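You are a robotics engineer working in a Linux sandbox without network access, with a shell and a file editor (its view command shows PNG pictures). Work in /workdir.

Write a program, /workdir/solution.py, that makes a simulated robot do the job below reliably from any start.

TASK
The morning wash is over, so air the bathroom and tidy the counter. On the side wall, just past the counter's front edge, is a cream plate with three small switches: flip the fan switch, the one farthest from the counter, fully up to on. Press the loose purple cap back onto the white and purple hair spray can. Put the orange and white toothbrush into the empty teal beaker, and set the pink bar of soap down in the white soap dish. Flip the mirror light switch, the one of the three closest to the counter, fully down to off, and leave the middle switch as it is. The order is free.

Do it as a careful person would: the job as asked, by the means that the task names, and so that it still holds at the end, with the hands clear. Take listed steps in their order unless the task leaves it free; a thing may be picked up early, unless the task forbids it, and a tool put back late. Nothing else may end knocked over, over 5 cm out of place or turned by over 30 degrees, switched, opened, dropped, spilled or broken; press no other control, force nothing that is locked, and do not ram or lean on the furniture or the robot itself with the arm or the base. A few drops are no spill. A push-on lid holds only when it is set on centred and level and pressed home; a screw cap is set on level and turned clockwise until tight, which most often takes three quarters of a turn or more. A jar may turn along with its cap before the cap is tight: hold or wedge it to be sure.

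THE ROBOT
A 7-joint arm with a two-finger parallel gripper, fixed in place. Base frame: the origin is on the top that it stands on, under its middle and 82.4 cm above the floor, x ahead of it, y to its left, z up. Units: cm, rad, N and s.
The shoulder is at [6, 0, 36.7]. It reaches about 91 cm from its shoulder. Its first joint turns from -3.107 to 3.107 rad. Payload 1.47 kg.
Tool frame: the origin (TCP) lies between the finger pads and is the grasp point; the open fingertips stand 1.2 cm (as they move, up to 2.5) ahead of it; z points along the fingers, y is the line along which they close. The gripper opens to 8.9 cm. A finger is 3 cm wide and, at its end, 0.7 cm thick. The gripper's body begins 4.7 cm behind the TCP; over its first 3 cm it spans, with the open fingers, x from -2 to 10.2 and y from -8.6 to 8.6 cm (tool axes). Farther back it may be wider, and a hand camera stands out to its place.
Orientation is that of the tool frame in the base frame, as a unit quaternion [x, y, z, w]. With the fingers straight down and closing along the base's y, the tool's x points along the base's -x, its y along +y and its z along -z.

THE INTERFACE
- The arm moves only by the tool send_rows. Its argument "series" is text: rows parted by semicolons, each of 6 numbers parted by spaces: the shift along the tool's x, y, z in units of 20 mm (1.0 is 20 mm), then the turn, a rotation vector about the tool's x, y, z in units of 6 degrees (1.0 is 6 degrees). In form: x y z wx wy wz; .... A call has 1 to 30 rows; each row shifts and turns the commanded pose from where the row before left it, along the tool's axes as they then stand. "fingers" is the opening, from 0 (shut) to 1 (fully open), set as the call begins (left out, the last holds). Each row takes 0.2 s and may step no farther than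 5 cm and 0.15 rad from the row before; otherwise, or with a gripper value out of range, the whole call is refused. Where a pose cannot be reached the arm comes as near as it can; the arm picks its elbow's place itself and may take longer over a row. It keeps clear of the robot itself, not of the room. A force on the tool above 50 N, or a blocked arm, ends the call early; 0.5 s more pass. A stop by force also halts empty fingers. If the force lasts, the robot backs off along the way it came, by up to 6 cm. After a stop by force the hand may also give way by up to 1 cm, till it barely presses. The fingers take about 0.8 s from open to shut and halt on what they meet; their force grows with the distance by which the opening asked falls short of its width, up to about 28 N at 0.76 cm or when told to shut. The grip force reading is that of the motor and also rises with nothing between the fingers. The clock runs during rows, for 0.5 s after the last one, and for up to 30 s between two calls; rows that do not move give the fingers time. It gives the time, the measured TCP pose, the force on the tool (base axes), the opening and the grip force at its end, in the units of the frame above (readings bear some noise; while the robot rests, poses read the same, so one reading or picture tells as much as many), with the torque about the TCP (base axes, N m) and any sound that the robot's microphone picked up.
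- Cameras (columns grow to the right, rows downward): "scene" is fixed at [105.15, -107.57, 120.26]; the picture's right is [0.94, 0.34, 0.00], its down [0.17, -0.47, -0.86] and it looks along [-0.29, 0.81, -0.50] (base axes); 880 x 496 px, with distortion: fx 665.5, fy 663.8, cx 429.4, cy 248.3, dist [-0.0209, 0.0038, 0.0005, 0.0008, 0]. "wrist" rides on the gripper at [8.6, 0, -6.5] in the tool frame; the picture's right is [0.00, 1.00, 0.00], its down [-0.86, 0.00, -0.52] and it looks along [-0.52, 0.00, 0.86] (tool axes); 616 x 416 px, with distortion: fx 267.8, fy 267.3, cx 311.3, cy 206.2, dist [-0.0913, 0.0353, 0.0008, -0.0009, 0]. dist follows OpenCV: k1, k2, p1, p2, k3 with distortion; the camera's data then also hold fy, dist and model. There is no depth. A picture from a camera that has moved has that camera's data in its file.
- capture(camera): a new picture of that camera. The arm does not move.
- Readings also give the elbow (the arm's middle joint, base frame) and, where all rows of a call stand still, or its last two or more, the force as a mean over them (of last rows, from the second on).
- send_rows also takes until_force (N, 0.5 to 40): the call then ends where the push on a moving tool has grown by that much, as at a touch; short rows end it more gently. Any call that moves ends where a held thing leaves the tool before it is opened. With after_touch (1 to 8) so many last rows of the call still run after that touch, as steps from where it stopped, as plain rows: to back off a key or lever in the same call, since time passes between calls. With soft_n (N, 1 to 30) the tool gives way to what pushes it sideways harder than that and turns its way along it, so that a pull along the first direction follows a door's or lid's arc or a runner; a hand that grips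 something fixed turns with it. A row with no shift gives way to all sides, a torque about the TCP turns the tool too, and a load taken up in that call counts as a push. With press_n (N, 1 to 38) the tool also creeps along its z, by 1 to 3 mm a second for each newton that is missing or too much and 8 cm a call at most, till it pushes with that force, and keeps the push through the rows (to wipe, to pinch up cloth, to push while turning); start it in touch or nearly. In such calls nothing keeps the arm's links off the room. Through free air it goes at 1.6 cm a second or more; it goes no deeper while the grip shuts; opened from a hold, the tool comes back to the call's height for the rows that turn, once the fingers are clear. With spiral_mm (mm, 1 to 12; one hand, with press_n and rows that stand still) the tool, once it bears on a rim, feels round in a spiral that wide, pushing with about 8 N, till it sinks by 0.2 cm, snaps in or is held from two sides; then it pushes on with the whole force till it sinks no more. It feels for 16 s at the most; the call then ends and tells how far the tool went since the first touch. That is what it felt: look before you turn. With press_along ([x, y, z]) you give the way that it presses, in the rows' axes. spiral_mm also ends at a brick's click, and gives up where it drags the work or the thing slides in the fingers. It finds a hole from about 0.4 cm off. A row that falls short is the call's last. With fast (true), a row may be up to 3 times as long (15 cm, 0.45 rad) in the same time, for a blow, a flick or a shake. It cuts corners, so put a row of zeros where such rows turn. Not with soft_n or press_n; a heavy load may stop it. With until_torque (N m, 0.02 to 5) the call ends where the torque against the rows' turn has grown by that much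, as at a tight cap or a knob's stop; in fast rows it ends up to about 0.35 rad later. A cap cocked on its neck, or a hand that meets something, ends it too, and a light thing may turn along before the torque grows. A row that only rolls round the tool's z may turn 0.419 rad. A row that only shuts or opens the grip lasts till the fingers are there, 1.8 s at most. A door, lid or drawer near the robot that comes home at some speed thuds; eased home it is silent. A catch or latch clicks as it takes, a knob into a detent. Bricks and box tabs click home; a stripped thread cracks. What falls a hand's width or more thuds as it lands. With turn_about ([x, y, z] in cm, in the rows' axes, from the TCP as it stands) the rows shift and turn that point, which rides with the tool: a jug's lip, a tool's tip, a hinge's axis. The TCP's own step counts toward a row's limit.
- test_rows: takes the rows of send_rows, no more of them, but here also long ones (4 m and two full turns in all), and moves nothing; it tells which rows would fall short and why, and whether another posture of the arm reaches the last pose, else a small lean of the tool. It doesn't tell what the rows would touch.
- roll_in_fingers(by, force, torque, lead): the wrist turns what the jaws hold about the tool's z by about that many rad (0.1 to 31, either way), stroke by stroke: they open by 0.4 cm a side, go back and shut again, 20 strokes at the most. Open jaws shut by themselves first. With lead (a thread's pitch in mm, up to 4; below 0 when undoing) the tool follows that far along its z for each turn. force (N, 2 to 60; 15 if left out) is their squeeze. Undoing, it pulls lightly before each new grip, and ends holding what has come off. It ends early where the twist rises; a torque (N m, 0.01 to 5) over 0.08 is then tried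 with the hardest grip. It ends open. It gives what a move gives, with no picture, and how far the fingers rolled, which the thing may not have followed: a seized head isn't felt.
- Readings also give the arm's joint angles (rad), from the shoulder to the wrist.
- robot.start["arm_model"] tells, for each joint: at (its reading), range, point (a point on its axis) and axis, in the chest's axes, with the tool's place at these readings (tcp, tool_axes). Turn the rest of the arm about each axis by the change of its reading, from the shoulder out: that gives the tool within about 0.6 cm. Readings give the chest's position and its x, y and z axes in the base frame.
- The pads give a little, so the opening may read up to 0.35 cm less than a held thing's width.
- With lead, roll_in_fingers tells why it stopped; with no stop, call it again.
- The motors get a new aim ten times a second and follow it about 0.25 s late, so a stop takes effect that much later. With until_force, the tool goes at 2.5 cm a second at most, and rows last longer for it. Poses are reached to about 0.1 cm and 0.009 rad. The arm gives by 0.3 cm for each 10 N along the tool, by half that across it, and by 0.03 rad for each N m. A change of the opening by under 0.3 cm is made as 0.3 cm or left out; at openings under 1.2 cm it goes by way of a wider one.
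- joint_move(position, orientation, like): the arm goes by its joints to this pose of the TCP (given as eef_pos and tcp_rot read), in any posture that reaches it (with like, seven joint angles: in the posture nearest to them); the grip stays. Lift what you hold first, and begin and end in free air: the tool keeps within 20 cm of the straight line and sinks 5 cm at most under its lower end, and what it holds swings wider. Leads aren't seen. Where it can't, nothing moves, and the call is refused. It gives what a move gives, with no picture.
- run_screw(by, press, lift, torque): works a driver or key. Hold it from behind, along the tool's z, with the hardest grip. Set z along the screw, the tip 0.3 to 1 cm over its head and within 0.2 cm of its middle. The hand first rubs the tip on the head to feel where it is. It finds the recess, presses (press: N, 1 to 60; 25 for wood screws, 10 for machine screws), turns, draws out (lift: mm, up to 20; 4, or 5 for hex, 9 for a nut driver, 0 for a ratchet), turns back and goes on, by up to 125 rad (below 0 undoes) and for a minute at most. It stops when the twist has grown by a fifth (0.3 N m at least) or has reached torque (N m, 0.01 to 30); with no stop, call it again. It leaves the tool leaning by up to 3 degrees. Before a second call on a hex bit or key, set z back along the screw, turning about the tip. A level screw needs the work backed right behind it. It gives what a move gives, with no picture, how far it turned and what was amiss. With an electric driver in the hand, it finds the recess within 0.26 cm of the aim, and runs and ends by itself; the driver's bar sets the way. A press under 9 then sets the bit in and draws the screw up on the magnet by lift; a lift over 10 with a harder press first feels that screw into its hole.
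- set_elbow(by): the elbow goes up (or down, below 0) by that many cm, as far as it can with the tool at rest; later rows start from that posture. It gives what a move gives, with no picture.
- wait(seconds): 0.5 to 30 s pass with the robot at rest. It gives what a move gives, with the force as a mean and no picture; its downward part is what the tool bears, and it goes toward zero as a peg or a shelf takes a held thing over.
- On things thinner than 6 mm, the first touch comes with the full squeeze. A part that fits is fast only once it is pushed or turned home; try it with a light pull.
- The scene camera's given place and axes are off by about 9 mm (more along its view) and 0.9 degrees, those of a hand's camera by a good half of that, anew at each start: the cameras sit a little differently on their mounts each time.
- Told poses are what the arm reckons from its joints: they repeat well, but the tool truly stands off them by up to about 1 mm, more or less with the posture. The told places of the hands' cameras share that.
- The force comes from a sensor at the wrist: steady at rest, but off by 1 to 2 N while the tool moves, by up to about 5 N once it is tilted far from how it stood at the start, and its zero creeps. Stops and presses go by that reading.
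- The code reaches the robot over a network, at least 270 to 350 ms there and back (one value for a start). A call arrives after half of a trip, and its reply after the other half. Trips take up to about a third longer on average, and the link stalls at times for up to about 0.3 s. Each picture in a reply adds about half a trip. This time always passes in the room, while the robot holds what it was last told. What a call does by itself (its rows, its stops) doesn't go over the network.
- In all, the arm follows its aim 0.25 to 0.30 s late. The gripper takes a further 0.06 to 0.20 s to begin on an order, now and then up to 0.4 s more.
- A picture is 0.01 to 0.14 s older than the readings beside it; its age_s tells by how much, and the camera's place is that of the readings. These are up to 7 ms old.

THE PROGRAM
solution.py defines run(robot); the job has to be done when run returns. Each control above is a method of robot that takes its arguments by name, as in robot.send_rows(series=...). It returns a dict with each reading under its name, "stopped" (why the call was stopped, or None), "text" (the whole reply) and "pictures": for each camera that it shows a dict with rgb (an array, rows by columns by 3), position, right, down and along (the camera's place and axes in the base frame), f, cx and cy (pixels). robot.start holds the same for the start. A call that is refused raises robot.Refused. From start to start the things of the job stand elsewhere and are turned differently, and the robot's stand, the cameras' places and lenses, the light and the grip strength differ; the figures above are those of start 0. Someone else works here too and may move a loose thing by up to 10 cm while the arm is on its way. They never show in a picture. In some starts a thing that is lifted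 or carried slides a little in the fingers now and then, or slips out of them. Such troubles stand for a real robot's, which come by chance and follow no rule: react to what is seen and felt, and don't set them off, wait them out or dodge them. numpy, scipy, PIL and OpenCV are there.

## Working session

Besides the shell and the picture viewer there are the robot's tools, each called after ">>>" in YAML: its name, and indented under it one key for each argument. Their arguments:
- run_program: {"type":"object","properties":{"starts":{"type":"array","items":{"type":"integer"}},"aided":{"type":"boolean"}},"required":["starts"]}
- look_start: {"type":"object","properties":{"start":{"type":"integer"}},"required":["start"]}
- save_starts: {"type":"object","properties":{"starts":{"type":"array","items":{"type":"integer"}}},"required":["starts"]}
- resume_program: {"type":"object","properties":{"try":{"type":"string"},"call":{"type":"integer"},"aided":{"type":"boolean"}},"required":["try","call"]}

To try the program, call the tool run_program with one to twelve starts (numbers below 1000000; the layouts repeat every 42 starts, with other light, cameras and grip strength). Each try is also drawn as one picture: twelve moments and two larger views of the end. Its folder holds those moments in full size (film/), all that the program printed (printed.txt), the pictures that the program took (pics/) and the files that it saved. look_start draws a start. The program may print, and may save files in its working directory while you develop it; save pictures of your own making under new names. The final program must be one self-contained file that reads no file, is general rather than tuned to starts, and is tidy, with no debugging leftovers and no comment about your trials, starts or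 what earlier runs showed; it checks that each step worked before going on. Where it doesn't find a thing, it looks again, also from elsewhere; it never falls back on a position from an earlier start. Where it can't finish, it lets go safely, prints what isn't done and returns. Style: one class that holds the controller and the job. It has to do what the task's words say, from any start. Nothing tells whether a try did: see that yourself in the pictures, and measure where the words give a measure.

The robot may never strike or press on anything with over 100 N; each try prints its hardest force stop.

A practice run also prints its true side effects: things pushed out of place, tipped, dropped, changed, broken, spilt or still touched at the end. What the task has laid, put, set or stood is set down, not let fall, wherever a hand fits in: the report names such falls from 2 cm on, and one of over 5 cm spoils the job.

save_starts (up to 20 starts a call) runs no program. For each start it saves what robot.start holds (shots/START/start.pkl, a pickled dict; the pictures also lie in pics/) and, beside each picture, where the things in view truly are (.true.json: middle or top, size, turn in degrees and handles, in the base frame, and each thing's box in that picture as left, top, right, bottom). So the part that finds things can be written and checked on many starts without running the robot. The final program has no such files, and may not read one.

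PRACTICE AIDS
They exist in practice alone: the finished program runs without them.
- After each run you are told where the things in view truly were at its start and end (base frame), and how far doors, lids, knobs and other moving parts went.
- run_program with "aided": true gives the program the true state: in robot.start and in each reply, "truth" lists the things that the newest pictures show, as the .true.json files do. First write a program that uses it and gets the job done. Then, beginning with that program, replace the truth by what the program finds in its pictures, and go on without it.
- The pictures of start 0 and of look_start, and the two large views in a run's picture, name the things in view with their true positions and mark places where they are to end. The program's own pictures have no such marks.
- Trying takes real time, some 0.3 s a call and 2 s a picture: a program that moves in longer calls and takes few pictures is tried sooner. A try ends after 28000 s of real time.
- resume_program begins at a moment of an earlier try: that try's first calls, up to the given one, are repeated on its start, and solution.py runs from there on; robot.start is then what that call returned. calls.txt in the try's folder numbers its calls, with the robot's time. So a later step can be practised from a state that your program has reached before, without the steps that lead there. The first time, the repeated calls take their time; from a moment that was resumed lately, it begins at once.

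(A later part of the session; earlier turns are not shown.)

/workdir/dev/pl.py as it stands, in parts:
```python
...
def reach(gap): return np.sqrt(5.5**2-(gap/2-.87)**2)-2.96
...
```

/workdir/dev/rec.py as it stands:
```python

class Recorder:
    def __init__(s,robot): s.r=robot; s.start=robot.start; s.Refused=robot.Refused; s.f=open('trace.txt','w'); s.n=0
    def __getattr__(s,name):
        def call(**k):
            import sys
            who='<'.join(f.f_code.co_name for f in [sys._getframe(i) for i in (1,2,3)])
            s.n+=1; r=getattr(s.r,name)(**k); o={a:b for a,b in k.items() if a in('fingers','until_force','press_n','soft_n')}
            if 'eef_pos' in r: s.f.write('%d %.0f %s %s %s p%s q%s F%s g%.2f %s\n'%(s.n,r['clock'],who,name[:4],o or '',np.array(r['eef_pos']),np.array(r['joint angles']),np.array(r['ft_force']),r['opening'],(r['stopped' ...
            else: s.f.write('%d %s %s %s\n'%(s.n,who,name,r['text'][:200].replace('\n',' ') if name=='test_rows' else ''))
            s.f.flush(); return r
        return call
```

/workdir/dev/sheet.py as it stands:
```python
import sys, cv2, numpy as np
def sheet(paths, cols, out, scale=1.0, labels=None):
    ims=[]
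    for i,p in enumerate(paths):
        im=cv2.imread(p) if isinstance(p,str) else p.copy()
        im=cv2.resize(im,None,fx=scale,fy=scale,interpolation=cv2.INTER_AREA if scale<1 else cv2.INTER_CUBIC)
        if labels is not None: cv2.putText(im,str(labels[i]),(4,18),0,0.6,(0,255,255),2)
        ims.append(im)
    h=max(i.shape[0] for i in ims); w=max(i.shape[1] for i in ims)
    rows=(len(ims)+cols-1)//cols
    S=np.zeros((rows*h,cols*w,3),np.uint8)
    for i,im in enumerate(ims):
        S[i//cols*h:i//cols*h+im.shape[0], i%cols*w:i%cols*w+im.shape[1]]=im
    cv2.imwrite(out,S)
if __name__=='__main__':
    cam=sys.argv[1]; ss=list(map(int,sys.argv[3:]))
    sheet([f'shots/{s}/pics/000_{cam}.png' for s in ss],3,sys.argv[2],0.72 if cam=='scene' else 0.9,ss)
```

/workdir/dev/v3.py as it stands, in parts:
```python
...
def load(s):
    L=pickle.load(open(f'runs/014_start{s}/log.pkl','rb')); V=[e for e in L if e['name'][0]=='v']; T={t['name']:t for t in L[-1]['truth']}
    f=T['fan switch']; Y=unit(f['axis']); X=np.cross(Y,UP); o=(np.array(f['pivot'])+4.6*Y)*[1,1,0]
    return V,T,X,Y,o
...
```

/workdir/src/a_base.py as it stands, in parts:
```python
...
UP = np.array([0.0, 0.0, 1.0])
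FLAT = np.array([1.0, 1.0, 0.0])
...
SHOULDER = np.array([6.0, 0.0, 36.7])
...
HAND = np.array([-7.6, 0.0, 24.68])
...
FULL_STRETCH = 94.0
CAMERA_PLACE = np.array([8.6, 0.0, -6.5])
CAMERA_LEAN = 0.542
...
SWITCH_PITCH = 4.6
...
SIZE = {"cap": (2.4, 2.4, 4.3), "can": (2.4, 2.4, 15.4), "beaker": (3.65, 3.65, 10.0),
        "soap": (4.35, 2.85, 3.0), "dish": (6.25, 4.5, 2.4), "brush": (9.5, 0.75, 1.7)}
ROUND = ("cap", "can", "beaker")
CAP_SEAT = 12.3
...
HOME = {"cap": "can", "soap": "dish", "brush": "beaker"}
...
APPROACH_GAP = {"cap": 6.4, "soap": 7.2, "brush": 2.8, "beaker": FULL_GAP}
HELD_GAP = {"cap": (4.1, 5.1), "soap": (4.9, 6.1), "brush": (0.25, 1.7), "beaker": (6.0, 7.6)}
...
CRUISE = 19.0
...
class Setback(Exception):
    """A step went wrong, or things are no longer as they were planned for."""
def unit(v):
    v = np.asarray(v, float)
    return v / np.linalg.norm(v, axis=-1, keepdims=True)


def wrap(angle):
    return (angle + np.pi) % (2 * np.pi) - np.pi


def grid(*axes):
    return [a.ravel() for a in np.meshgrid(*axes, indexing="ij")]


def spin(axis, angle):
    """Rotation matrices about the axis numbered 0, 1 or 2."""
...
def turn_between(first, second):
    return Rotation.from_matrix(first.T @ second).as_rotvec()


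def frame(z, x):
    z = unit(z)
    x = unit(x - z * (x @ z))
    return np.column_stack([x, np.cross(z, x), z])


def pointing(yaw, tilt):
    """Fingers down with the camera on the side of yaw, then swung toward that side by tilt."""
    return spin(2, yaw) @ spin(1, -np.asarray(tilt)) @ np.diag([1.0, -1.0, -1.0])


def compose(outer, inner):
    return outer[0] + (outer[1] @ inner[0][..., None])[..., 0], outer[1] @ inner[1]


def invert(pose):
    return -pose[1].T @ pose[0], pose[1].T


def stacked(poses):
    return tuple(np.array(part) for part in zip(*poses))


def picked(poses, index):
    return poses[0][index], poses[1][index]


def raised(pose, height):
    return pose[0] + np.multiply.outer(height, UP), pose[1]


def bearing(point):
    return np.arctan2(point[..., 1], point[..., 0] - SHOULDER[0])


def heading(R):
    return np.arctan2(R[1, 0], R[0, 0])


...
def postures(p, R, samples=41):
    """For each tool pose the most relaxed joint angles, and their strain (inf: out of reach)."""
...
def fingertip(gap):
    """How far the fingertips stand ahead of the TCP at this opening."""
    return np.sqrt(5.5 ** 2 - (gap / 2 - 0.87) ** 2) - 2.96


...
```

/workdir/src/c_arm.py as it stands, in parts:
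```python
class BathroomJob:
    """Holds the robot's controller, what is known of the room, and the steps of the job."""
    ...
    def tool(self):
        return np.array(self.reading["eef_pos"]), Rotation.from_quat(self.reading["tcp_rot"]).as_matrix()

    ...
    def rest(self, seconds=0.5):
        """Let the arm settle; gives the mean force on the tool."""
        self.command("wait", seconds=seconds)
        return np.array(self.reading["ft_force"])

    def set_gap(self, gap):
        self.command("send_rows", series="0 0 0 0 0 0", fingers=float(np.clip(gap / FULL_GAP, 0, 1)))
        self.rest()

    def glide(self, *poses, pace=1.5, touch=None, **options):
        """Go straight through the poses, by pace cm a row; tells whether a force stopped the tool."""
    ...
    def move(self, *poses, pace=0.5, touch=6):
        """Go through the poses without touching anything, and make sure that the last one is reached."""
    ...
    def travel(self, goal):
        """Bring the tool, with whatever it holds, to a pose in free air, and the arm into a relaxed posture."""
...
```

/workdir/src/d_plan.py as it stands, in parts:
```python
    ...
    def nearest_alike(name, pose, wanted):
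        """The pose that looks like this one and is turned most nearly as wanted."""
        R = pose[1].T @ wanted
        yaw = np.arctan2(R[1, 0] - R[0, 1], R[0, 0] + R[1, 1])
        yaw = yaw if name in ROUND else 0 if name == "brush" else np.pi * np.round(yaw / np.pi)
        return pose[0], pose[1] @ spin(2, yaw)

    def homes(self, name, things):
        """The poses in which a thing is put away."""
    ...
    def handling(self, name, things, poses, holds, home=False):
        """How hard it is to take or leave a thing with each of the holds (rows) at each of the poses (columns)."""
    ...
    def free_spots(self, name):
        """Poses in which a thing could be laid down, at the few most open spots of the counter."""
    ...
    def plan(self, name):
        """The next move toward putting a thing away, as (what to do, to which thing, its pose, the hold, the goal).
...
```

```bash
cd /workdir && cat > src/e_job.py <<'E'

    # ---- Taking and setting down ----

    def check_plan(self, planned):
        """Make sure that no thing stands clearly elsewhere than was planned for."""
        for name, (p, R) in planned.items():
            if name != self.held:
                now = self.nearest_alike(name, self.things[name], R) if name in self.things else None
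                if now is None or np.linalg.norm(now[0] - p) > 1.0 or np.linalg.norm(turn_between(R, now[1])) > 0.2:
                    raise Setback(f"the {name} is no longer where it was")

    def come_down(self, name, start, hold):
        """Bring the tool to just over its hold on a thing, looking on the way down. Gives the thing's pose."""
        planned = dict(self.things)
        self.travel(raised(compose(start, hold), CRUISE))
        for height in (9.0, 4.0, 1.0):
            self.look()
            self.check_plan(planned)
            start = self.nearest_alike(name, self.things[name], start[1])
            p, R = raised(compose(start, hold), height)
            self.move((p * FLAT + self.tool[0][2] * UP, R), (p, R))
        return start

    def touch_down(self, pose, touch=3.0):
        """Go down to a pose, and a little beyond, till something bears the tool. Gives how far over it that was."""
        if self.tool[0][2] < pose[0][2] + 1.4 or not self.glide(raised(pose, 1.2), pace=0.4, touch=touch + 1):
            self.glide(raised(pose, -1.2), pace=0.12, touch=touch)
        return self.tool[0][2] - pose[0][2]

    def take(self, name, start, hold):
        self.set_gap(APPROACH_GAP[name])
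        start = self.come_down(name, start, hold)
        if name != "brush":
            self.move(compose(start, hold))
        elif abs(self.note("touch", self.touch_down(compose(start, hold)))) > 0.6:
            raise Setback("the fingers did not get down to the counter beside the brush")
        self.set_gap(0)
        self.note("gap", self.gap)
        if not HELD_GAP[name][0] < self.gap < HELD_GAP[name][1]:
            self.set_gap(APPROACH_GAP[name])
            raise Setback(f"the fingers missed the {name}")
        self.held = name
        self.grip = compose(invert(self.tool), start)[0] * [1, 0, 1], hold[1].T

    def tool_for(self, goal):
        """The tool's pose that puts the held thing at the goal."""
        return compose(goal, invert(self.grip))

    def let_go(self):
        """Open the fingers a little, leave the thing where it is and rise."""
        name, self.held = self.held, None
        self.things[name] = p, R = compose(self.tool, self.grip)
        self.set_gap(self.gap + {"soap": 1.0, "brush": 2.2}.get(name, 1.6))
        if name == "brush" and R[2, 0] > 0.7:
            p, R = self.tool
            self.glide((p - 4.5 * R[:, 2] + 2 * UP, R), pace=0.5, touch=6)
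        self.rise()

    def set_down(self, goal):
        """Carry the held thing to a pose on the bare counter and leave it there."""
        planned = dict(self.things)
        self.travel(raised(self.tool_for(goal), CRUISE))
        for height in (9.0, 3.0):
            self.look()
            self.check_plan(planned)
            self.move(raised(self.tool_for(goal), height))
        if self.note("down", self.touch_down(self.tool_for(goal))) > 1.5:
            raise Setback(f"the {self.held} met something over the counter")
        self.let_go()

    def free_hand(self):
        """Lay whatever the hand holds on a free spot of the counter."""
        if self.held:
            spots = self.free_spots(self.held)
            cost = self.handling(self.held, self.things, spots, stacked([invert(self.grip)]))[0]
            if not np.isfinite(cost).any():
                raise Setback(f"there is no spot to lay the {self.held} down")
            self.set_down(picked(spots, cost.argmin()))

    # ---- The moves that a plan is made of ----

    def lay_down(self, name, start, hold, goal):
        self.take(name, start, hold)
        self.set_down(goal)

    def slide(self, name, start, hold, goal):
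        self.take(name, start, hold)
        self.nudged.add(name)
        self.move(raised(self.tool, 0.5), raised(self.tool_for(goal), 0.5), pace=0.3, touch=10)
        self.touch_down(self.tool_for(goal))
        self.let_go()

    def drag(self, name, start, hold, goal):
        self.set_gap(0)
        start = self.come_down(name, start, hold)
        if abs(self.note("top", self.touch_down(compose(start, hold)))) > 0.9:
            raise Setback(f"the fingers did not come down on the {name}")
        if name != "soap":
            self.nudged.add(name)
        p, R = self.tool
        self.glide((p + (goal[0] - start[0]) * FLAT, R), pace=0.4, press_n=6, press_along=(-R[2]).tolist())
        self.things[name] = goal
        self.rise()
        self.find(name)
        self.note("dragged", self.things[name][0] - goal[0], heading(self.things[name][1]) - heading(goal[1]))

    def put_home(self, name, start, hold, _):
        self.take(name, start, hold)
        for tries_left in (3, 2, 1, 0):
            try:
                goal = self.bring_home(name)
                break
            except Setback as setback:
                self.note("again", str(setback))
                if not self.held or not tries_left:
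                    raise
                self.rise()
                self.find(HOME[name])
        if name == "cap":
            self.press_cap(goal)
        self.let_go()

    def bring_home(self, name):
        """Carry the held thing over its home and lower it till the home bears it. Gives its pose there."""
        planned, home = dict(self.things), HOME[name]
        cost = self.handling(name, self.things, self.homes(name, self.things), stacked([invert(self.grip)]), True)[0]
        if not np.isfinite(cost.min()):
            raise Setback(f"the {name} can't be brought to the {home} as it is held")

        def over_home(height):
            return raised(self.tool_for(picked(self.homes(name, self.things), cost.argmin())), height)

        self.travel(over_home(CRUISE - CAP_SEAT * (name == "cap")))
        for height in {"cap": (4.5,), "soap": (9.0, 4.0), "brush": (11.5,)}[name]:
            self.sight(home)
            self.check_plan(planned)
            self.move(over_home(self.tool[0][2] - over_home(0)[0][2]), over_home(height))
        self.sight(home)
        self.check_plan(planned)
        self.move(over_home(height))
        self.unloaded = self.rest(1.5)[2]
        off = self.note("off", self.touch_down(over_home(0), 2.5))
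        if not -0.6 < off < 0.9:
            raise Setback(f"the {name} did not come to rest in its place")
        return picked(self.homes(name, self.things), cost.argmin())

    def press_cap(self, goal):
        """Press the cap home; once it is fast, the can comes along when the cap is lifted a little."""
        for push in (16, 23, 30):
            self.glide(raised(self.tool, -3), pace=0.15, touch=push)
            self.glide(raised(self.tool, 1.2), pace=0.2)
            weight = self.note("weight", self.unloaded - self.rest(1.5)[2])
            self.touch_down(raised(self.tool, -0.6), 2.5)
            if weight > 0.55:
                return
        raise Setback("the cap did not lock on the can")

    # ---- The switches ----

    def lever_push(self, lever, way):
        """The tool's pose that has the shut fingers' edge on a level with the lever's pivot; None if out of reach."""
        origin, axes = self.room
        spot = origin + axes @ [-1.5, SWITCH_PITCH * lever, self.switch_height]
        yaw, pitch = grid(np.linspace(0, 1, 6), np.linspace(0, 0.32, 5))
        R = pointing(heading(axes) + yaw * wrap(bearing(spot) - heading(axes)), np.pi / 2 - pitch)
        p = spot - R @ [1.5 * way, 0, fingertip(0)]
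        corners = np.array([(x, y, fingertip(0)) for x in (-1.5, 1.5) for y in (-0.7, 0.7)])
        room = -((p[:, None] + corners @ R.transpose(0, 2, 1) - origin) @ axes[:, 0]).max(1)
        cost = postures(p + 2 * UP, R, 121)[1] + postures(p - 2 * UP, R, 121)[1] - 4 * room
        return picked((p, R), cost.argmin()) if np.isfinite(cost.min()) else None

    def push_lever(self, pose, way):
        back = -unit(pose[1][:, 2] * FLAT)
        p, R = raised(pose, -1.9 * way)
        self.set_gap(0)
        self.travel((p + 8 * back, R))
        self.move((p + 2.5 * back, R))
        self.glide((p, R), pace=0.3, touch=8)
        self.glide(raised(pose, 0.3 * way), pace=0.12, touch=8)
        p = self.tool[0] - 0.3 * way * UP
        self.glide((p + 4 * back, R), pace=0.6)
        self.glide((p + 14 * back, R))

    def graze_lever(self, lever, way, aside):
        """Flip a lever that only the outer corner of a fingertip reaches, with the arm at full stretch."""
        origin, axes = self.room
        self.set_gap(5.2)
        corner = np.array([-1.5, self.gap / 2 + 0.6, fingertip(self.gap)])
        off_axis = corner * FLAT
        line = unit((HAND[2] + corner[2]) * UP + unit(off_axis) * (np.linalg.norm(off_axis) - HAND[0]))
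        toward = unit((origin + axes @ [-2.05, SWITCH_PITCH * lever + aside, 0] - SHOULDER) * FLAT)

        def stretched(height, distance):
            rise = self.switch_height + way * height - SHOULDER[2]
            ray = toward * np.sqrt(distance ** 2 - rise ** 2) + rise * UP
            R = frame(ray, UP - axes[:, 1]) @ frame(line, np.array([1.0, 0, 0])).T
            return SHOULDER + ray - R @ corner, R

        self.travel(stretched(-2.0, 86))
        self.glide(*[stretched(-2.0, d) for d in (90, 92, 93, 93.6)], pace=0.6)
        for _ in range(5):
            self.glide(stretched(-2.0, FULL_STRETCH + 0.1), pace=0.07)
            if np.linalg.norm(compose(self.tool, (corner, np.eye(3)))[0] - SHOULDER) > FULL_STRETCH - 0.02:
                break
        self.note("stretch", np.linalg.norm(compose(self.tool, (corner, np.eye(3)))[0] - SHOULDER))
        self.glide(*[stretched(h, FULL_STRETCH + 0.1) for h in np.linspace(-1.9, 0.8, 25)], touch=15)
        self.glide(*[stretched(0.8, d) for d in (93, 90, 84, 76)])

    # ---- The job ----

    def flip(self, lever, way):
        """Flip the lever numbered 1 (nearest the counter) or -1 (farthest from it) up (1) or down (-1)."""
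        for aside in (0.6, 0.85, 0.35, 0.6, 1.1, 0.1):
            if self.lever_state(lever) == way:
                return
            pose = self.lever_push(lever, way)
            if pose is None:
                self.graze_lever(lever, way, aside)
            else:
                self.push_lever(pose, way)
        raise Setback("the lever did not go over")

    def put_away(self, name):
        """Bring a thing to its home, making room first where that is needed."""
        for _ in range(5):
            self.find_missing()
            if self.is_home(name):
                return
            move, *arguments = self.plan(name)
            move(*arguments)
            self.find(name)
        raise Setback(f"the {name} is not in its place")

    def attempt(self, step, *arguments):
        """Do a step, starting it anew after a setback. Tells whether it got done."""
        for _ in range(6):
            try:
                self.free_hand()
                step(*arguments)
                return True
            except Setback as setback:
                self.note("SETBACK", str(setback))
                try:
                    self.rise()
                except Setback:
                    pass
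        return False

    def run(self):
        self.survey()
        for step in ((self.flip, 1, -1), (self.flip, -1, 1), (self.put_away, "soap"), (self.put_away, "cap"),
                     (self.put_away, "brush")):
            if not self.attempt(*step):
                print("NOT DONE", step[1:])


def run(robot):
    BathroomJob(robot).run()
E
cat > dev/stub.py <<'E'

import pickle, traceback
np.set_printoptions(precision=2,suppress=True,linewidth=170)
NAMES={'hair spray can':'can','tooth beaker':'beaker','toothbrush':'brush','bar of soap':'soap','soap dish':'dish','lid':'cap'}
CAM=np.column_stack([[0,1,0],[-np.cos(CAMERA_LEAN),0,-np.sin(CAMERA_LEAN)],[-np.sin(CAMERA_LEAN),0,np.cos(CAMERA_LEAN)]])
class Dev(BathroomJob):
    log=[]; T={}; f=open('notes.txt','w')
    def note(s,*a):
        t=' '.join(['%.0f'%s.reading['clock']]+[str(np.round(v,2)) if not isinstance(v,str) else v for v in a])
        s.f.write(t+'\n'); s.f.flush()
        if a[0].isupper() or a[0]=='again': print(t)
        return a[-1]
    def take_truth(s,tr):
        for t in tr:
            k=NAMES.get(t['name'])
            if k=='cap' and abs(t['size'][0]-4.8)>.11: continue
            s.T[t['name']]=t
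            if k:
                if k==s.held:
                    e=compose(s.tool,s.grip); c=e[0]+e[1][:,2]*SIZE[k][2]/2; d=s.tool[1].T@(np.array(t['centre'])-c); dt=t['tilt']-np.degrees(np.arccos(e[1][2,2]))
                    if np.linalg.norm(d)>(.25 if k!='brush' else .6) or abs(dt)>3:
                        s.note('SLID',k,d,dt)
                        if abs(dt)<3: s.grip=(s.grip[0]+d,s.grip[1])
                    continue
                new=(np.array(t['centre'])*FLAT+t['foot_top_z'][0]*UP*(t['foot_top_z'][0]>.5),spin(2,0 if k in ROUND else np.radians(t['yaw'])))
                if k=='brush' and t['centre'][2]>6: new=(np.array(t['centre']),spin(1,-np.pi/2))
                if k in s.things:
                    if np.linalg.norm(new[0]-s.things[k][0])>.6 and t['centre'][2]<8.5: s.note('MOVED',k,new[0]-s.things[k][0],t['tilt'],'tcp dist',np.linalg.norm(s.tool[0]-new[0]))
                    if k=='dish': new=s.nearest_alike(k,new,s.things[k][1])
                elif s.log: s.note('FOUND',k,(new[0]-s.room[0])@s.room[1],t['tilt'])
                s.things[k]=new
    def view(s,cam,yaw,pitch):
        R=pointing(yaw,pitch+CAMERA_LEAN); s.travel((cam-R@CAMERA_PLACE,R)); s.look('survey')
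    def survey(s):
        s.take_truth(s.robot.start['truth']); f=s.T['fan switch']; Y=unit(f['axis']); X=np.cross(Y,UP); o=(np.array(f['pivot'])+4.6*Y)*FLAT
        s.room=(o,np.column_stack([X,Y,UP])); s.switch_height=32.6; s.things['cap']=(o-14.6*X+40*Y,np.eye(3)); az=heading(s.room[1])
        L,Ys=(SHOULDER-o)@s.room[1][:,:2]
        for x,y,z,yaw,pitch in ((L+42,31,42,0,-.5),((L+42-22)/2,42,44,-.9,-.15),(-24,31,44,0,-.05),((L+42-22)/2,20,44,.9,-.15),(-38,20,48,-.45,.85)):
            s.view(o+x*X+y*Y+z*UP,az+yaw,pitch)
    def look(s,name='look'):
        r=s.robot.capture(camera='wrist'); s.take_truth(r['truth'])
        s.log.append(dict(name=name,pic=r['pictures']['wrist'],tool=s.tool,gap=s.gap,held=s.held,grip=s.grip,truth=r['truth'],q=s.reading['joint angles'],t=s.reading['clock'],all=dict(s.T)))
    def find(s,name): s.look('find '+name)
    def find_missing(s):
        if len(s.things)<6:
            r=s.robot.capture(camera='scene'); s.take_truth(r['truth']); s.look('missing')
        if len(s.things)<6: raise Setback('lost')
    def is_home(s,name): return np.linalg.norm((s.things[name][0]-s.things[HOME[name]][0])*FLAT)<4 and s.things[name][0][2]>.5
    def sight(s,name):
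        if s.held!='brush':
            p,R=s.tool; s.move((p-5*unit(R[:,0]*FLAT),R))
        s.look('sight '+name)
    def lever_state(s,lever):
        o,A=s.room; spot=o+32.6*UP; d=unit((spot-SHOULDER)*FLAT); D=np.linalg.norm((spot-SHOULDER)*FLAT)
        R=pointing(bearing(spot)+.1*lever,1.75); s.travel((spot-d*max(24,D-72)+7*UP-R@CAMERA_PLACE,R))
        s.look('lever'); return 1 if s.T['mirror light switch' if lever==1 else 'fan switch']['now']>0 else -1
    def let_go(s,*a): s.look('release'); BathroomJob.let_go(s,*a)
def run(robot):
    j=Dev(Recorder(robot))
    try: j.run()
    finally: pickle.dump(j.log,open('log.pkl','wb'))
E
cat > mk.sh <<'E'
#!/bin/bash
cd /workdir; cat src/a_base.py src/c_arm.py src/d_plan.py src/e_job.py dev/rec.py dev/stub.py "$@" > solution.py; python3 -m py_compile solution.py
E
chmod +x mk.sh; ./mk.sh
```

```text
(no output)
```

>>> run_program:
  starts: [0,11,22]
  aided: true

```text
start 0: the program ran to its end; ended at 409 s after 226 calls; force stops 0; side effects: none; picture: runs/023_start0/film.png
truly, at the start (base frame, cm): fan switch middle [92.0, 40.2, 32.0], turned to -26.0 degrees (shut -26.0, open 26.0); hair spray can middle [55.7, 42.7, 7.7], turned -50.0 degrees; toothbrush middle [41.1, 31.0, 0.8], turned 63.0 degrees; tooth beaker middle [65.1, 61.3, 5.0], turned -33.0 degrees; bar of soap middle [20.3, 23.1, 1.5], turned 139.0 degrees; soap dish middle [32.5, 38.2, 1.2], turned 45.0 degrees; mirror light switch middle [85.5, 46.7, 33.2], turned to 26.0 degrees (shut -26.0, open 26.0)
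truly, at the end (base frame, cm): fan switch middle [92.0, 40.2, 33.2], turned to 25.5 degrees (shut -26.0, open 26.0); hair spray can middle [55.8, 42.7, 7.7], turned -50.0 degrees; toothbrush middle [67.3, 62.0, 9.6], turned 27.0 degrees; tooth beaker middle [65.1, 61.2, 5.0], turned -33.0 degrees; bar of soap middle [32.5, 38.2, 2.4], turned -135.0 degrees; soap dish middle [32.5, 38.2, 1.2], turned 45.0 degrees; mirror light switch middle [85.5, 46.7, 32.0], turned to -26.0 degrees (shut -26.0, open 26.0); lid middle [55.8, 42.7, 14.4], turned 28.0 degrees; hair dryer plug middle [50.9, 79.2, 19.6], turned -45.0 degrees; ceiling light switch middle [88.7, 43.4, 33.2], turned to 26.0 degrees (shut -26.0, open 26.0); hair dryer cord middle [31.5, 71.8, 1.8]; top right drawer middle [44.6, 55.8, -15.2], slid to 0.0 (shut 0.0, open 42.0); toothbrush charger plug middle [36.8, 93.3, 19.6], turned -45.0 degrees; hairbrush middle [24.0, 44.6, 2.0], turned 49.0 degrees
truly, parts that move: fan switch turns from -26 (shut) to 26 (open) degrees: -26 at the start, -26 to 25.6 on the way, 25.5 at the end; mirror light switch turns from -26 (shut) to 26 (open) degrees: 26 at the start, -26 to 26 on the way, -26 at the end; hair dryer switch slides from 0 (shut) to 30 (open) mm: -0 at the start, -0 to -0 on the way, -0 at the end; ceiling light switch turns from -26 (shut) to 26 (open) degrees: 26 at the start, 26 to 26 on the way, 26 at the end; top right drawer slides from 0 (shut) to 420 (open) mm: 0 at the start, 0 to 0 on the way, 0 at the end; middle right drawer slides from 0 (shut) to 420 (open) mm: 0 at the start, 0 to 0 on the way, 0 at the end

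start 11: the program ran to its end; ended at 980 s after 541 calls; force stops 0; side effects: none; picture: runs/023_start11/film.png
truly, at the start (base frame, cm): fan switch middle [92.0, 40.2, 32.0], turned to -26.0 degrees (shut -26.0, open 26.0); hair spray can middle [58.9, 59.3, 7.7], turned 108.0 degrees; toothbrush middle [49.8, 35.2, 0.8], turned 92.0 degrees; tooth beaker middle [54.7, 49.1, 5.0], turned 57.0 degrees; bar of soap middle [16.1, 19.4, 1.5], turned -37.0 degrees; soap dish middle [29.1, 24.9, 1.2], turned -58.0 degrees; mirror light switch middle [85.5, 46.7, 33.2], turned to 26.0 degrees (shut -26.0, open 26.0); refill cap middle [-2.5, 52.0, 18.9], turned 39.0 degrees
truly, at the end (base frame, cm): fan switch middle [92.0, 40.2, 33.2], turned to 25.6 degrees (shut -26.0, open 26.0); hair spray can middle [58.9, 59.5, 7.7], turned 109.0 degrees; toothbrush middle [56.0, 51.2, 9.7], turned 56.0 degrees; tooth beaker middle [54.7, 49.1, 5.0], turned 57.0 degrees; bar of soap middle [39.5, 28.8, 1.5], turned 40.0 degrees; soap dish middle [29.2, 24.8, 1.2], turned -58.0 degrees; mirror light switch middle [85.5, 46.7, 32.0], turned to -26.0 degrees (shut -26.0, open 26.0); lid middle [58.9, 59.5, 14.4], turned 64.0 degrees; hair dryer plug middle [50.9, 79.2, 19.6], turned -45.0 degrees; ceiling light switch middle [88.7, 43.4, 33.2], turned to 26.0 degrees (shut -26.0, open 26.0); hairbrush middle [24.0, 44.6, 2.0], turned 49.0 degrees; hair dryer cord middle [31.5, 71.8, 1.8]; hair dryer middle [11.3, 56.0, 2.6], turned -9.0 degrees
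truly, parts that move: fan switch turns from -26 (shut) to 26 (open) degrees: -26 at the start, -26 to 25.6 on the way, 25.6 at the end; mirror light switch turns from -26 (shut) to 26 (open) degrees: 26 at the start, -26 to 26 on the way, -26 at the end; hair dryer switch slides from 0 (shut) to 30 (open) mm: -0 at the start, -0 to -0 on the way, -0 at the end; ceiling light switch turns from -26 (shut) to 26 (open) degrees: 26 at the start, 26 to 26 on the way, 26 at the end; right cupboard door turns from 0 (shut) to 105 (open) degrees: 0 at the start, 0 to 0 on the way, 0 at the end; top right drawer slides from 0 (shut) to 420 (open) mm: 0 at the start, 0 to 0 on the way, 0 at the end; middle right drawer slides from 0 (shut) to 420 (open) mm: 0 at the start, 0 to 0 on the way, 0 at the end
216 MOVED soap [-4.42  1.81  0.  ] 0 tcp dist 22.87
248 SETBACK the fingers did not come down on the soap
261 MOVED soap [ 0.3 -5.5  0. ] 11 tcp dist 25.3
261 SETBACK the soap is no longer where it was
300 MOVED soap [-4.12 -1.71  0.  ] 0 tcp dist 22.65
336 again the soap slipped out of the fingers
336 SETBACK the soap slipped out of the fingers
343 FOUND soap [-72.76  29.69   0.  ] 11
390 SLID soap [0.16 0.01 0.27] 43.88
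403 SLID soap [0.16 0.03 0.19] 43.64
414 SLID soap [0.18 0.07 0.21] 43.88
425 again the soap did not come to rest in its place
432 SLID soap [0.11 0.03 0.22] 38.94
439 SLID soap [0.12 0.05 0.23] 38.94
453 SLID soap [0.1  0.07 0.28] 38.94
467 SLID soap [0.16 0.04 0.27] 38.87
478 again the soap did not come to rest in its place
485 SLID soap [0.13 0.02 0.21] 36.97
493 SLID soap [0.12 0.07 0.25] 36.95
508 SLID soap [0.16 0.05 0.22] 36.95
522 SLID soap [0.14 0.02 0.28] 36.94
532 again the soap did not come to rest in its place
540 SLID soap [0.17 0.03 0.29] 35.86
547 SLID soap [0.07 0.03 0.24] 35.86
561 SLID soap [0.24 0.04 0.56] 31.93
572 SLID soap [0.29 0.1  0.54] 31.62
583 again the soap did not come to rest in its place
583 SETBACK the soap did not come to rest in its place
594 SLID soap [ 0.24 -0.1   0.52] 31.72
603 SLID soap [ 0.24 -0.14  0.55] 31.69
611 SETBACK the soap met something over the counter
621 SLID soap [ 0.22 -0.07  0.53] 28.69
630 SLID soap [ 0.18 -0.07  0.58] 28.56
639 SETBACK the soap met something over the counter
NOT DONE ('soap',)
649 SLID soap [ 0.28 -0.06  0.93] 28.84
658 SLID soap [ 0.23 -0.05  0.9 ] 28.56
666 SETBACK the soap met something over the counter
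676 SLID soap [ 0.14 -0.    0.93] 23.66
685 SLID soap [ 0.16 -0.08  0.89] 23.59
694 SETBACK the soap met something over the counter
704 SLID soap [ 0.16 -0.01  0.9 ] 22.64
710 SLID soap [ 0.12 -0.05  0.89] 22.84
719 SETBACK the soap met something over the counter
729 SLID soap [ 0.05 -0.06  0.85] 19.84
738 SLID soap [ 0.08 -0.15  0.87] 19.56
746 SETBACK the soap met something over the counter
756 SLID soap [ 0.01 -0.05  0.86] 13.84
763 SLID soap [ 0.   -0.07  0.91] 13.92
775 SLID soap [-0.14 -0.1   0.74] 6.92
792 MOVED soap [-0.4  -0.09 -0.92] 0 tcp dist 42.12
792 SETBACK the soap is no longer where it was
942 SLID brush [-0.28  0.08  0.16] 5.7
948 SLID brush [-0.25  0.13  0.2 ] 5.1
965 SLID brush [-0.27  0.06  0.26] 5.34

start 22: the program ran to its end; ended at 465 s after 251 calls; force stops 0; side effects: none; picture: runs/023_start22/film.png
truly, at the start (base frame, cm): fan switch middle [92.0, 40.2, 32.0], turned to -26.0 degrees (shut -26.0, open 26.0); hair spray can middle [61.1, 55.6, 7.7], turned 72.0 degrees; toothbrush middle [52.0, 33.3, 0.8], turned 30.0 degrees; tooth beaker middle [45.1, 47.6, 5.0], turned 109.0 degrees; bar of soap middle [36.2, 38.2, 1.5], turned -52.0 degrees; soap dish middle [13.6, 25.2, 1.2], turned -36.0 degrees; mirror light switch middle [85.5, 46.7, 33.2], turned to 26.0 degrees (shut -26.0, open 26.0)
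truly, at the end (base frame, cm): fan switch middle [92.0, 40.2, 33.2], turned to 25.9 degrees (shut -26.0, open 26.0); hair spray can middle [61.2, 55.6, 7.7], turned 73.0 degrees; toothbrush middle [46.6, 48.6, 9.0], turned 37.0 degrees; tooth beaker middle [45.0, 47.6, 5.0], turned 109.0 degrees; bar of soap middle [12.2, 28.4, 2.4], turned 144.0 degrees; soap dish middle [12.3, 28.4, 1.2], turned -36.0 degrees; mirror light switch middle [85.5, 46.7, 32.0], turned to -26.0 degrees (shut -26.0, open 26.0); lid middle [61.2, 55.6, 14.4], turned 26.0 degrees; hairbrush middle [24.0, 44.6, 2.0], turned 49.0 degrees; hair dryer middle [11.3, 56.0, 2.6], turned -9.0 degrees; hair dryer cord middle [31.5, 71.8, 1.8]; hair dryer plug middle [50.9, 79.2, 19.6], turned -45.0 degrees; top right drawer middle [44.6, 55.8, -15.2], slid to 0.0 (shut 0.0, open 42.0); hair dryer switch middle [10.1, 59.0, 2.3], slid to -0.0 (shut 0.0, open 3.0); refill cap middle [-2.5, 52.0, 18.9], turned 39.0 degrees
truly, parts that move: fan switch turns from -26 (shut) to 26 (open) degrees: -26 at the start, -26 to 26 on the way, 25.9 at the end; mirror light switch turns from -26 (shut) to 26 (open) degrees: 26 at the start, -26 to 26 on the way, -26 at the end; hair dryer switch slides from 0 (shut) to 30 (open) mm: -0 at the start, -0 to -0 on the way, -0 at the end; ceiling light switch turns from -26 (shut) to 26 (open) degrees: 26 at the start, 26 to 26 on the way, 26 at the end; top right drawer slides from 0 (shut) to 420 (open) mm: 0 at the start, 0 to 0 on the way, 0 at the end; toothbrush button slides from 0 (shut) to 2 (open) mm: -0 at the start, -0 to -0 on the way, -0 at the end; middle right drawer slides from 0 (shut) to 420 (open) mm: 0 at the start, 0 to 0 on the way, 0 at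 the end
```

```bash
cd /workdir && head -32 runs/023_start11/notes.txt | tr '\n' '|'; echo; cat runs/023_start22/notes.txt | tr '\n' '|'; echo; cat runs/023_start0/notes.txt | tr '\n' '|'; echo; awk '$2>=196 && $2<=340' runs/023_start11/trace.txt | grep -v ' wait ' | cut -c1-175 | grep -v "^[0-9]* look" | head -50
```

```text
102 stretch 93.99|143 stretch 93.99|166 plan soap drag soap 4.87|204 top -0.1|216 MOVED soap [-4.42  1.81  0.  ] 0 tcp dist 22.87|216 dragged [-4.42  1.81  0.  ] 0.02|216 plan soap drag soap 4.86|248 top -1.2|248 SETBACK the fingers did not come down on the soap|255 plan soap drag soap 4.86|261 MOVED soap [ 0.3 -5.5  0. ] 11 tcp dist 25.3|261 SETBACK the soap is no longer where it was|261 plan soap drag soap 4.21|288 top -0.06|300 MOVED soap [-4.12 -1.71  0.  ] 0 tcp dist 22.65|300 dragged [-4.12 -1.71  0.  ] 0.02|300 plan soap put_home soap 6.24|333 gap 5.43|336 again the soap slipped out of the fingers|336 SETBACK the soap slipped out of the fingers|343 FOUND soap [-72.76  29.69   0.  ] 11|343 plan soap put_home soap 5.92|372 gap 5.43|390 SLID soap [0.16 0.01 0.27] 43.88|403 SLID soap [0.16 0.03 0.19] 43.64|414 SLID soap [0.18 0.07 0.21] 43.88|425 off 2.16|425 again the soap did not come to rest in its place|432 SLID soap [0.11 0.03 0.22] 38.94|439 SLID soap [0.12 0.05 0.23] 38.94|453 SLID soap [0.1  0.07 0.28] 38.94|467 SLID soap [0.16 0.04 0.27] 38.87|
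100 stretch 93.99|125 plan soap drag dish 5.36|162 top -0.31|174 dragged [ 0.15 -0.31  0.  ] 0.0|174 plan soap put_home soap 2.04|208 gap 5.4|268 off 0.03|279 plan cap put_home cap 0.07|311 gap 4.56|356 off 0.1|366 weight 1.5|380 plan brush put_home brush 0.57|408 touch 0.03|411 gap 1.22|451 off 0.08|
98 stretch 94.02|121 plan soap put_home soap 1.16|156 gap 5.42|217 off 0.02|227 plan cap put_home cap 0.07|259 gap 4.55|300 off 0.07|310 weight 1.2|325 plan brush put_home brush 0.25|356 touch -0.09|359 gap 0.91|398 off -0.11|
104 198 command<<genexpr><glide send {'until_force': 6} p[18.16 18.19  6.85] q[ 0.79  0.32 -0.16  2.65  0.68  0.87  0.11] F[0.1 0.1 0.2] g0.00 
106 203 command<<genexpr><glide send {'until_force': 3.0} p[18.19 18.21  5.76] q[ 0.78  0.36 -0.14  2.65  0.71  0.84  0.08] F[ 0.  -0.2  0.4] g0.00 stopped in row 11: the forc
108 208 command<<genexpr><glide send {'press_n': 6} p[22.77 16.32  4.6 ] q[ 0.71  0.45 -0.2   2.53  0.63  0.89  0.04] F[-0.2 -0.2  0.1] g0.00 
110 211 command<<genexpr><glide send {'until_force': 15} p[22.7  16.3   7.61] q[ 0.72  0.34 -0.23  2.57  0.57  0.94  0.1 ] F[ 0.  -0.1  0. ] g0.00 
112 215 command<<genexpr><glide send  p[22.71 16.27 21.7 ] q[ 0.7  -0.13 -0.27  2.57  0.33  1.32  0.38] F[-0.3 -0.2 -0.2] g0.00 
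116 219 command<set_gap<drag send {'fingers': 0.0} p[22.74 16.29 21.74] q[ 0.7  -0.13 -0.27  2.57  0.33  1.32  0.38] F[-0.2  0.1 -0.1] g0.00 
118 222 command<swing<travel join  p[18.3  18.05 24.89] q[ 0.86 -0.32 -0.31  2.64  0.34  1.38  0.53] F[-0.1 -0.2  0. ] g0.00 
121 229 command<<genexpr><glide send {'until_force': 6} p[18.48 18.09 14.9 ] q[ 0.88  0.   -0.3   2.7   0.48  1.08  0.31] F[-0.2 -0.1  0.3] g0.00 
123 231 command<<genexpr><glide send {'until_force': 6} p[18.39 18.1  14.8 ] q[ 0.88  0.   -0.3   2.7   0.48  1.07  0.31] F[-0.1  0.   0.2] g0.00 
126 236 command<<genexpr><glide send {'until_force': 6} p[18.34 18.1   9.86] q[ 0.88  0.19 -0.26  2.69  0.61  0.94  0.18] F[0.  0.  0.2] g0.00 
129 240 command<<genexpr><glide send {'until_force': 6} p[18.44 18.06  6.84] q[ 0.86  0.33 -0.23  2.65  0.69  0.88  0.09] F[-0.1 -0.1  0.3] g0.00 
131 246 command<<genexpr><glide send {'until_force': 3.0} p[18.38 18.11  4.65] q[ 0.88  0.42 -0.23  2.62  0.76  0.85  0.02] F[ 0.  -0.2  0.2] g0.00 
133 250 command<<genexpr><glide send {'until_force': 15} p[18.29 18.03  7.71] q[ 0.9   0.29 -0.26  2.66  0.68  0.9   0.11] F[-0.2  0.   0. ] g0.00 
135 254 command<<genexpr><glide send  p[18.27 18.   21.66] q[ 0.85 -0.24 -0.3   2.68  0.36  1.28  0.47] F[-0.1 -0.1  0. ] g0.00 
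137 257 command<set_gap<drag send {'fingers': 0.0} p[18.27 18.   21.63] q[ 0.85 -0.24 -0.3   2.68  0.37  1.28  0.47] F[-0.2 -0.1  0.1] g0.00 
139 260 command<swing<travel join  p[18.39 18.09 24.9 ] q[ 0.83 -0.32 -0.28  2.64  0.34  1.38  0.53] F[-0.4  0.  -0.1] g0.00 
142 264 command<set_gap<drag send {'fingers': 0.0} p[18.37 18.09 24.87] q[ 0.83 -0.32 -0.29  2.64  0.34  1.38  0.53] F[-0.1 -0.2  0. ] g0.00 
144 266 command<swing<travel join  p[18.77 12.91 24.85] q[ 0.65 -0.34 -0.2   2.66  0.21  1.47  0.34] F[-0.3 -0.2  0.1] g0.00 
147 273 command<<genexpr><glide send {'until_force': 6} p[18.89 12.89 14.91] q[ 0.66 -0.03 -0.19  2.72  0.29  1.12  0.2 ] F[-0.1 -0.2  0.4] g0.00 
150 278 command<<genexpr><glide send {'until_force': 6} p[18.91 13.01  9.8 ] q[ 0.66  0.17 -0.16  2.72  0.39  0.94  0.1 ] F[-0.1 -0.1  0.2] g0.00 
153 282 command<<genexpr><glide send {'until_force': 6} p[18.83 12.92  6.86] q[ 0.65  0.3  -0.13  2.69  0.44  0.86  0.05] F[ 0.1 -0.3  0.1] g0.00 
155 287 command<<genexpr><glide send {'until_force': 3.0} p[18.85 12.92  5.8 ] q[ 0.65  0.34 -0.12  2.68  0.46  0.83  0.03] F[ 0.  -0.2  0.4] g0.00 stopped in row 11: the forc
157 292 command<<genexpr><glide send {'press_n': 6} p[23.52 14.83  4.56] q[ 0.63  0.47 -0.13  2.5   0.44  0.89  0.04] F[-0.3 -0.3  0.4] g0.00 
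159 295 command<<genexpr><glide send {'until_force': 15} p[23.57 14.84  7.58] q[ 0.63  0.36 -0.14  2.52  0.39  0.96  0.09] F[-0.2 -0.1  0.3] g0.00 
161 299 command<<genexpr><glide send  p[23.51 14.83 21.69] q[ 0.62 -0.08 -0.17  2.52  0.25  1.37  0.27] F[-0.2 -0.2 -0.1] g0.00 
165 304 command<set_gap<take send {'fingers': 0.8089887640449438} p[23.51 14.83 21.7 ] q[ 0.62 -0.08 -0.17  2.52  0.25  1.37  0.27] F[ 0.  -0.1  0. ] g7.20 
167 307 command<swing<travel join  p[17.66 13.77 22.16] q[ 0.56 -0.77 -0.1   2.99  0.29  1.19  0.81] F[-0.1 -0.2  0. ] g7.20 
170 314 command<<genexpr><glide send {'until_force': 6} p[17.62 13.69 12.36] q[ 0.68 -0.34 -0.15  3.08  0.48  0.68  0.58] F[-0.2 -0.2 -0.1] g7.20 
172 317 command<<genexpr><glide send {'until_force': 6} p[17.62 13.77 12.23] q[ 0.69 -0.32 -0.15  3.07  0.49  0.68  0.57] F[-0.3 -0.1  0. ] g7.20 
175 322 command<<genexpr><glide send {'until_force': 6} p[17.62 13.72  7.15] q[ 0.83  0.03 -0.17  3.    0.92  0.48  0.22] F[-0.2  0.1  0. ] g7.20 
178 326 command<<genexpr><glide send {'until_force': 6} p[17.72 13.75  4.17] q[ 0.81  0.23 -0.1   2.92  1.21  0.44 -0.04] F[-0.3  0.1  0. ] g7.20 
180 328 command<<genexpr><glide send {'until_force': 6} p[17.58 13.76  3.16] q[ 0.81  0.29 -0.08  2.89  1.28  0.43 -0.1 ] F[-0.3  0.1 -0.2] g7.20 
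182 332 command<set_gap<take send {'fingers': 0.0} p[17.58 13.75  3.18] q[ 0.81  0.29 -0.08  2.89  1.27  0.43 -0.1 ] F[-0.4  0.   0.3] g5.43 
184 336 command<<genexpr><glide send {'until_force': 15} p[17.68 13.75  6.21] q[ 0.83  0.09 -0.14  2.98  1.01  0.46  0.14] F[ 0.1  0.  -0.1] g2.88 stopped in row 6: the held t
185 338 command<<genexpr><glide send {'until_force': 15} p[17.71 13.7   9.18] q[ 0.78 -0.12 -0.17  3.04  0.7   0.54  0.39] F[-0.4  0.2 -0.2] g0.00 
```

```bash
cd /workdir && cat > dev/logsheet.py <<'E'
import sys; sys.path.insert(0,'dev')
import pickle,cv2
from sheet import sheet
L=pickle.load(open(f'runs/{sys.argv[1]}/log.pkl','rb')); a,b=map(int,sys.argv[2:4]); sc=float(sys.argv[4]) if len(sys.argv)>4 else .6
I=list(range(a,min(b,len(L))))
sheet([L[i]['pic']['rgb'][...,::-1] for i in I],int(1900/616/sc),'view/a.png',sc,['%d %s %.0f'%(i,L[i]['name'],L[i]['t']) for i in I]); print(len(L))
E
python3 dev/logsheet.py 023_start11 7 27
```

```text
76
```

View /workdir/view/a.png

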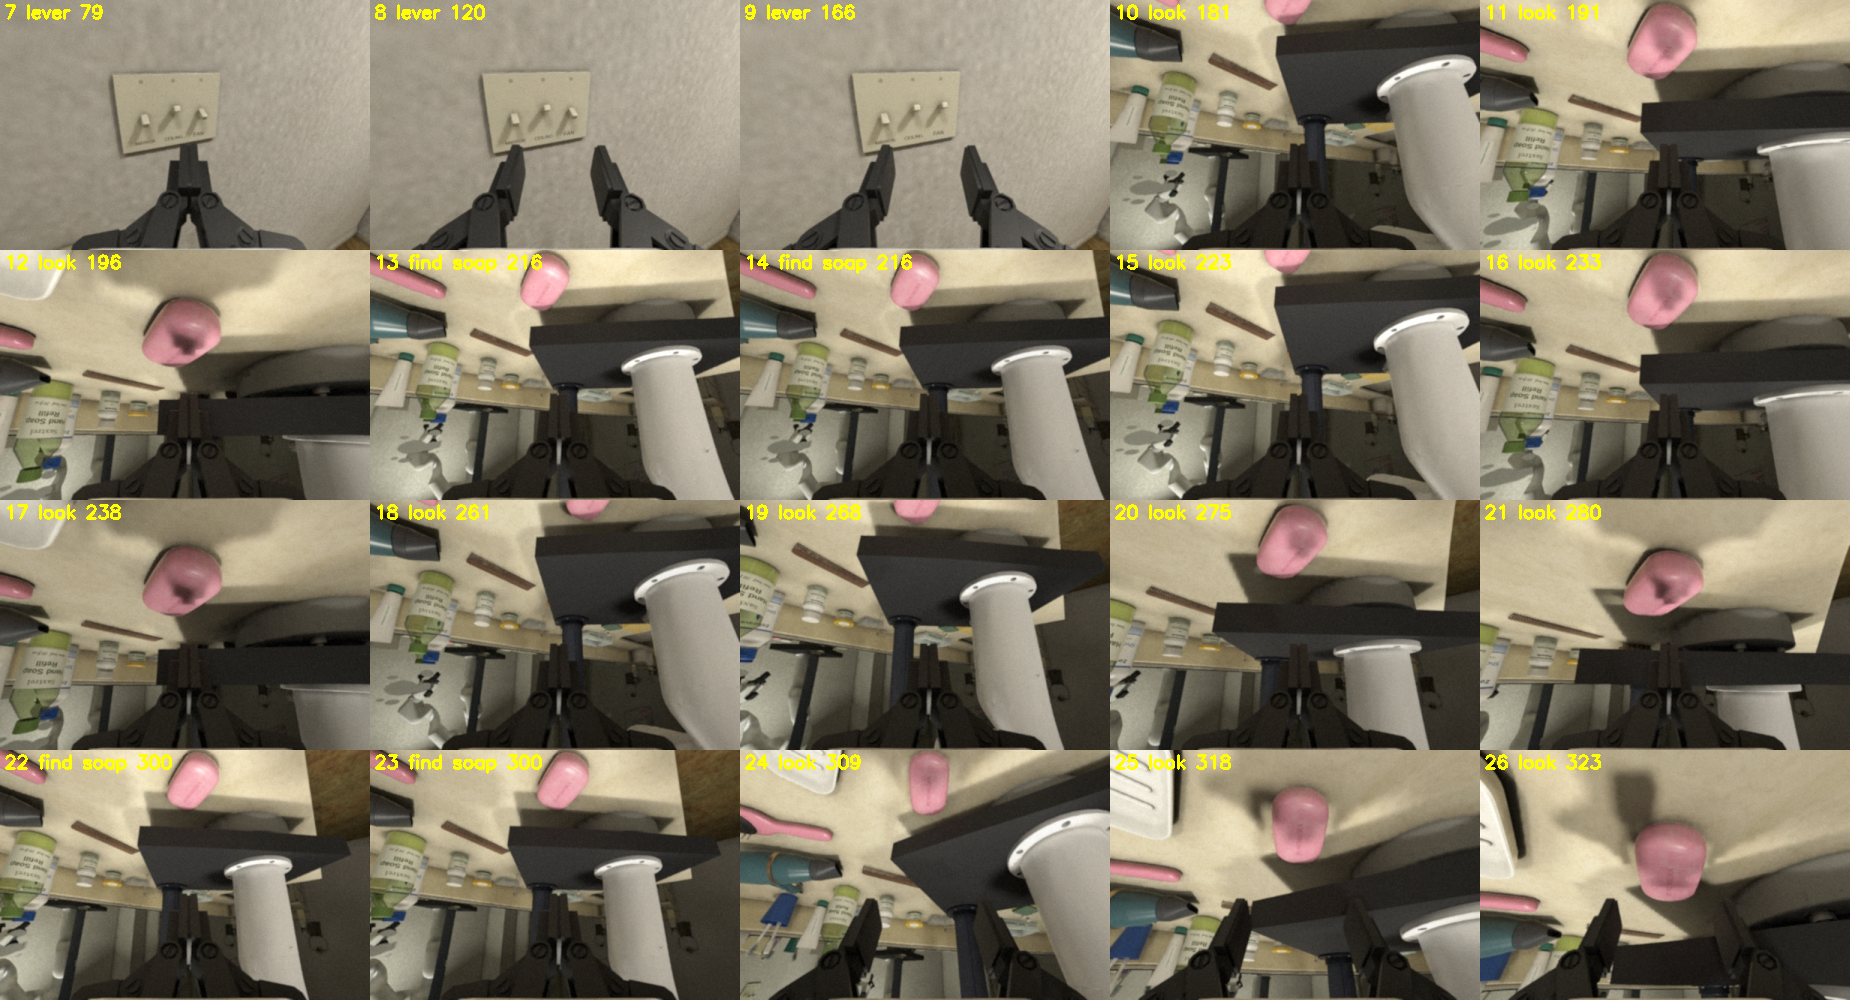

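```bash
cd /workdir && for s in 0 11 22; do ls -l --time-style=full-iso runs/023_start$s | awk '{print $7,$9}' | tr '\n' ' '; echo; done; python3 - <<'E'
import pickle,numpy as np,cv2,sys
sys.path.insert(0,'dev')
from sheet import sheet
L=pickle.load(open('runs/023_start11/log.pkl','rb'))
for i in (17,18,19,26,27,28,29,30,31,32):
    t=[t for t in L[i]['truth'] if t['name']=='bar of soap']
    print(i,L[i]['name'],int(L[i]['t']),[{k:v for k,v in x.items() if k in('centre','yaw','tilt','foot_top_z')} for x in t],np.round(L[i]['grip'][0],2) if L[i]['held'] else '')
print(t)
sheet([L[i]['pic']['rgb'][...,::-1] for i in (27,28,30,31,32,33)],3,'view/a.png',.9)
E
```

```text
  00:00:00.000000000 calls.txt 00:56:33.490366430 film 00:00:00.000000000 film.png 00:55:57.582364916 log.pkl 00:55:45.366364400 notes.txt 00:55:57.547943447 pics 00:49:10.327145090 printed.txt 00:49:09.988595728 solution.py 00:55:57.558364915 trace.txt 
  00:00:00.000000000 calls.txt 01:08:20.486396250 film 00:00:00.000000000 film.png 01:07:34.786394323 log.pkl 01:07:21.634393768 notes.txt 01:07:34.720800054 pics 01:07:21.634393768 printed.txt 00:49:07.778648178 solution.py 01:07:34.738394321 trace.txt 
  00:00:00.000000000 calls.txt 00:57:56.886369948 film 00:00:00.000000000 film.png 00:57:27.026368688 log.pkl 00:57:10.558367994 notes.txt 00:57:26.988106440 pics 00:49:06.928924590 printed.txt 00:49:06.597339513 solution.py 00:57:26.998368687 trace.txt 
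17 look 237 [{'centre': [16.3, 19.3, 1.5], 'yaw': -36.0, 'tilt': 0, 'foot_top_z': [0.0, 3.0]}] 
18 look 261 [{'centre': [16.6, 13.8, 1.5], 'yaw': -27.0, 'tilt': 11, 'foot_top_z': [-0.5, 3.5]}] 
19 look 267 [{'centre': [16.6, 13.8, 1.5], 'yaw': -27.0, 'tilt': 11, 'foot_top_z': [-0.5, 3.5]}] 
26 look 323 [{'centre': [17.1, 14.0, 1.5], 'yaw': -26.0, 'tilt': 0, 'foot_top_z': [0.0, 3.0]}] 
27 missing 343 [{'centre': [17.1, 13.8, 1.5], 'yaw': -25.0, 'tilt': 11, 'foot_top_z': [-0.5, 3.5]}] 
28 look 349 [{'centre': [17.1, 13.8, 1.5], 'yaw': -25.0, 'tilt': 11, 'foot_top_z': [-0.5, 3.5]}] 
29 look 356 [{'centre': [17.1, 13.8, 1.5], 'yaw': -25.0, 'tilt': 11, 'foot_top_z': [-0.5, 3.5]}] 
30 look 361 [{'centre': [17.1, 13.8, 1.5], 'yaw': -25.0, 'tilt': 11, 'foot_top_z': [-0.5, 3.5]}] 
31 sight dish 389 [{'centre': [31.7, 20.7, 21.0], 'yaw': 122.0, 'tilt': 44, 'foot_top_z': [16.8, 25.3]}] [0.85 0.   3.24]
32 sight dish 402 [{'centre': [31.8, 20.7, 11.3], 'yaw': 123.0, 'tilt': 44, 'foot_top_z': [7.0, 15.5]}] [0.85 0.   3.24]
[{'name': 'bar of soap', 'centre': [31.8, 20.7, 11.3], 'size': [8.7, 5.7, 3.0], 'yaw': 123.0, 'tilt': 44, 'foot_top_z': [7.0, 15.5]}]
```

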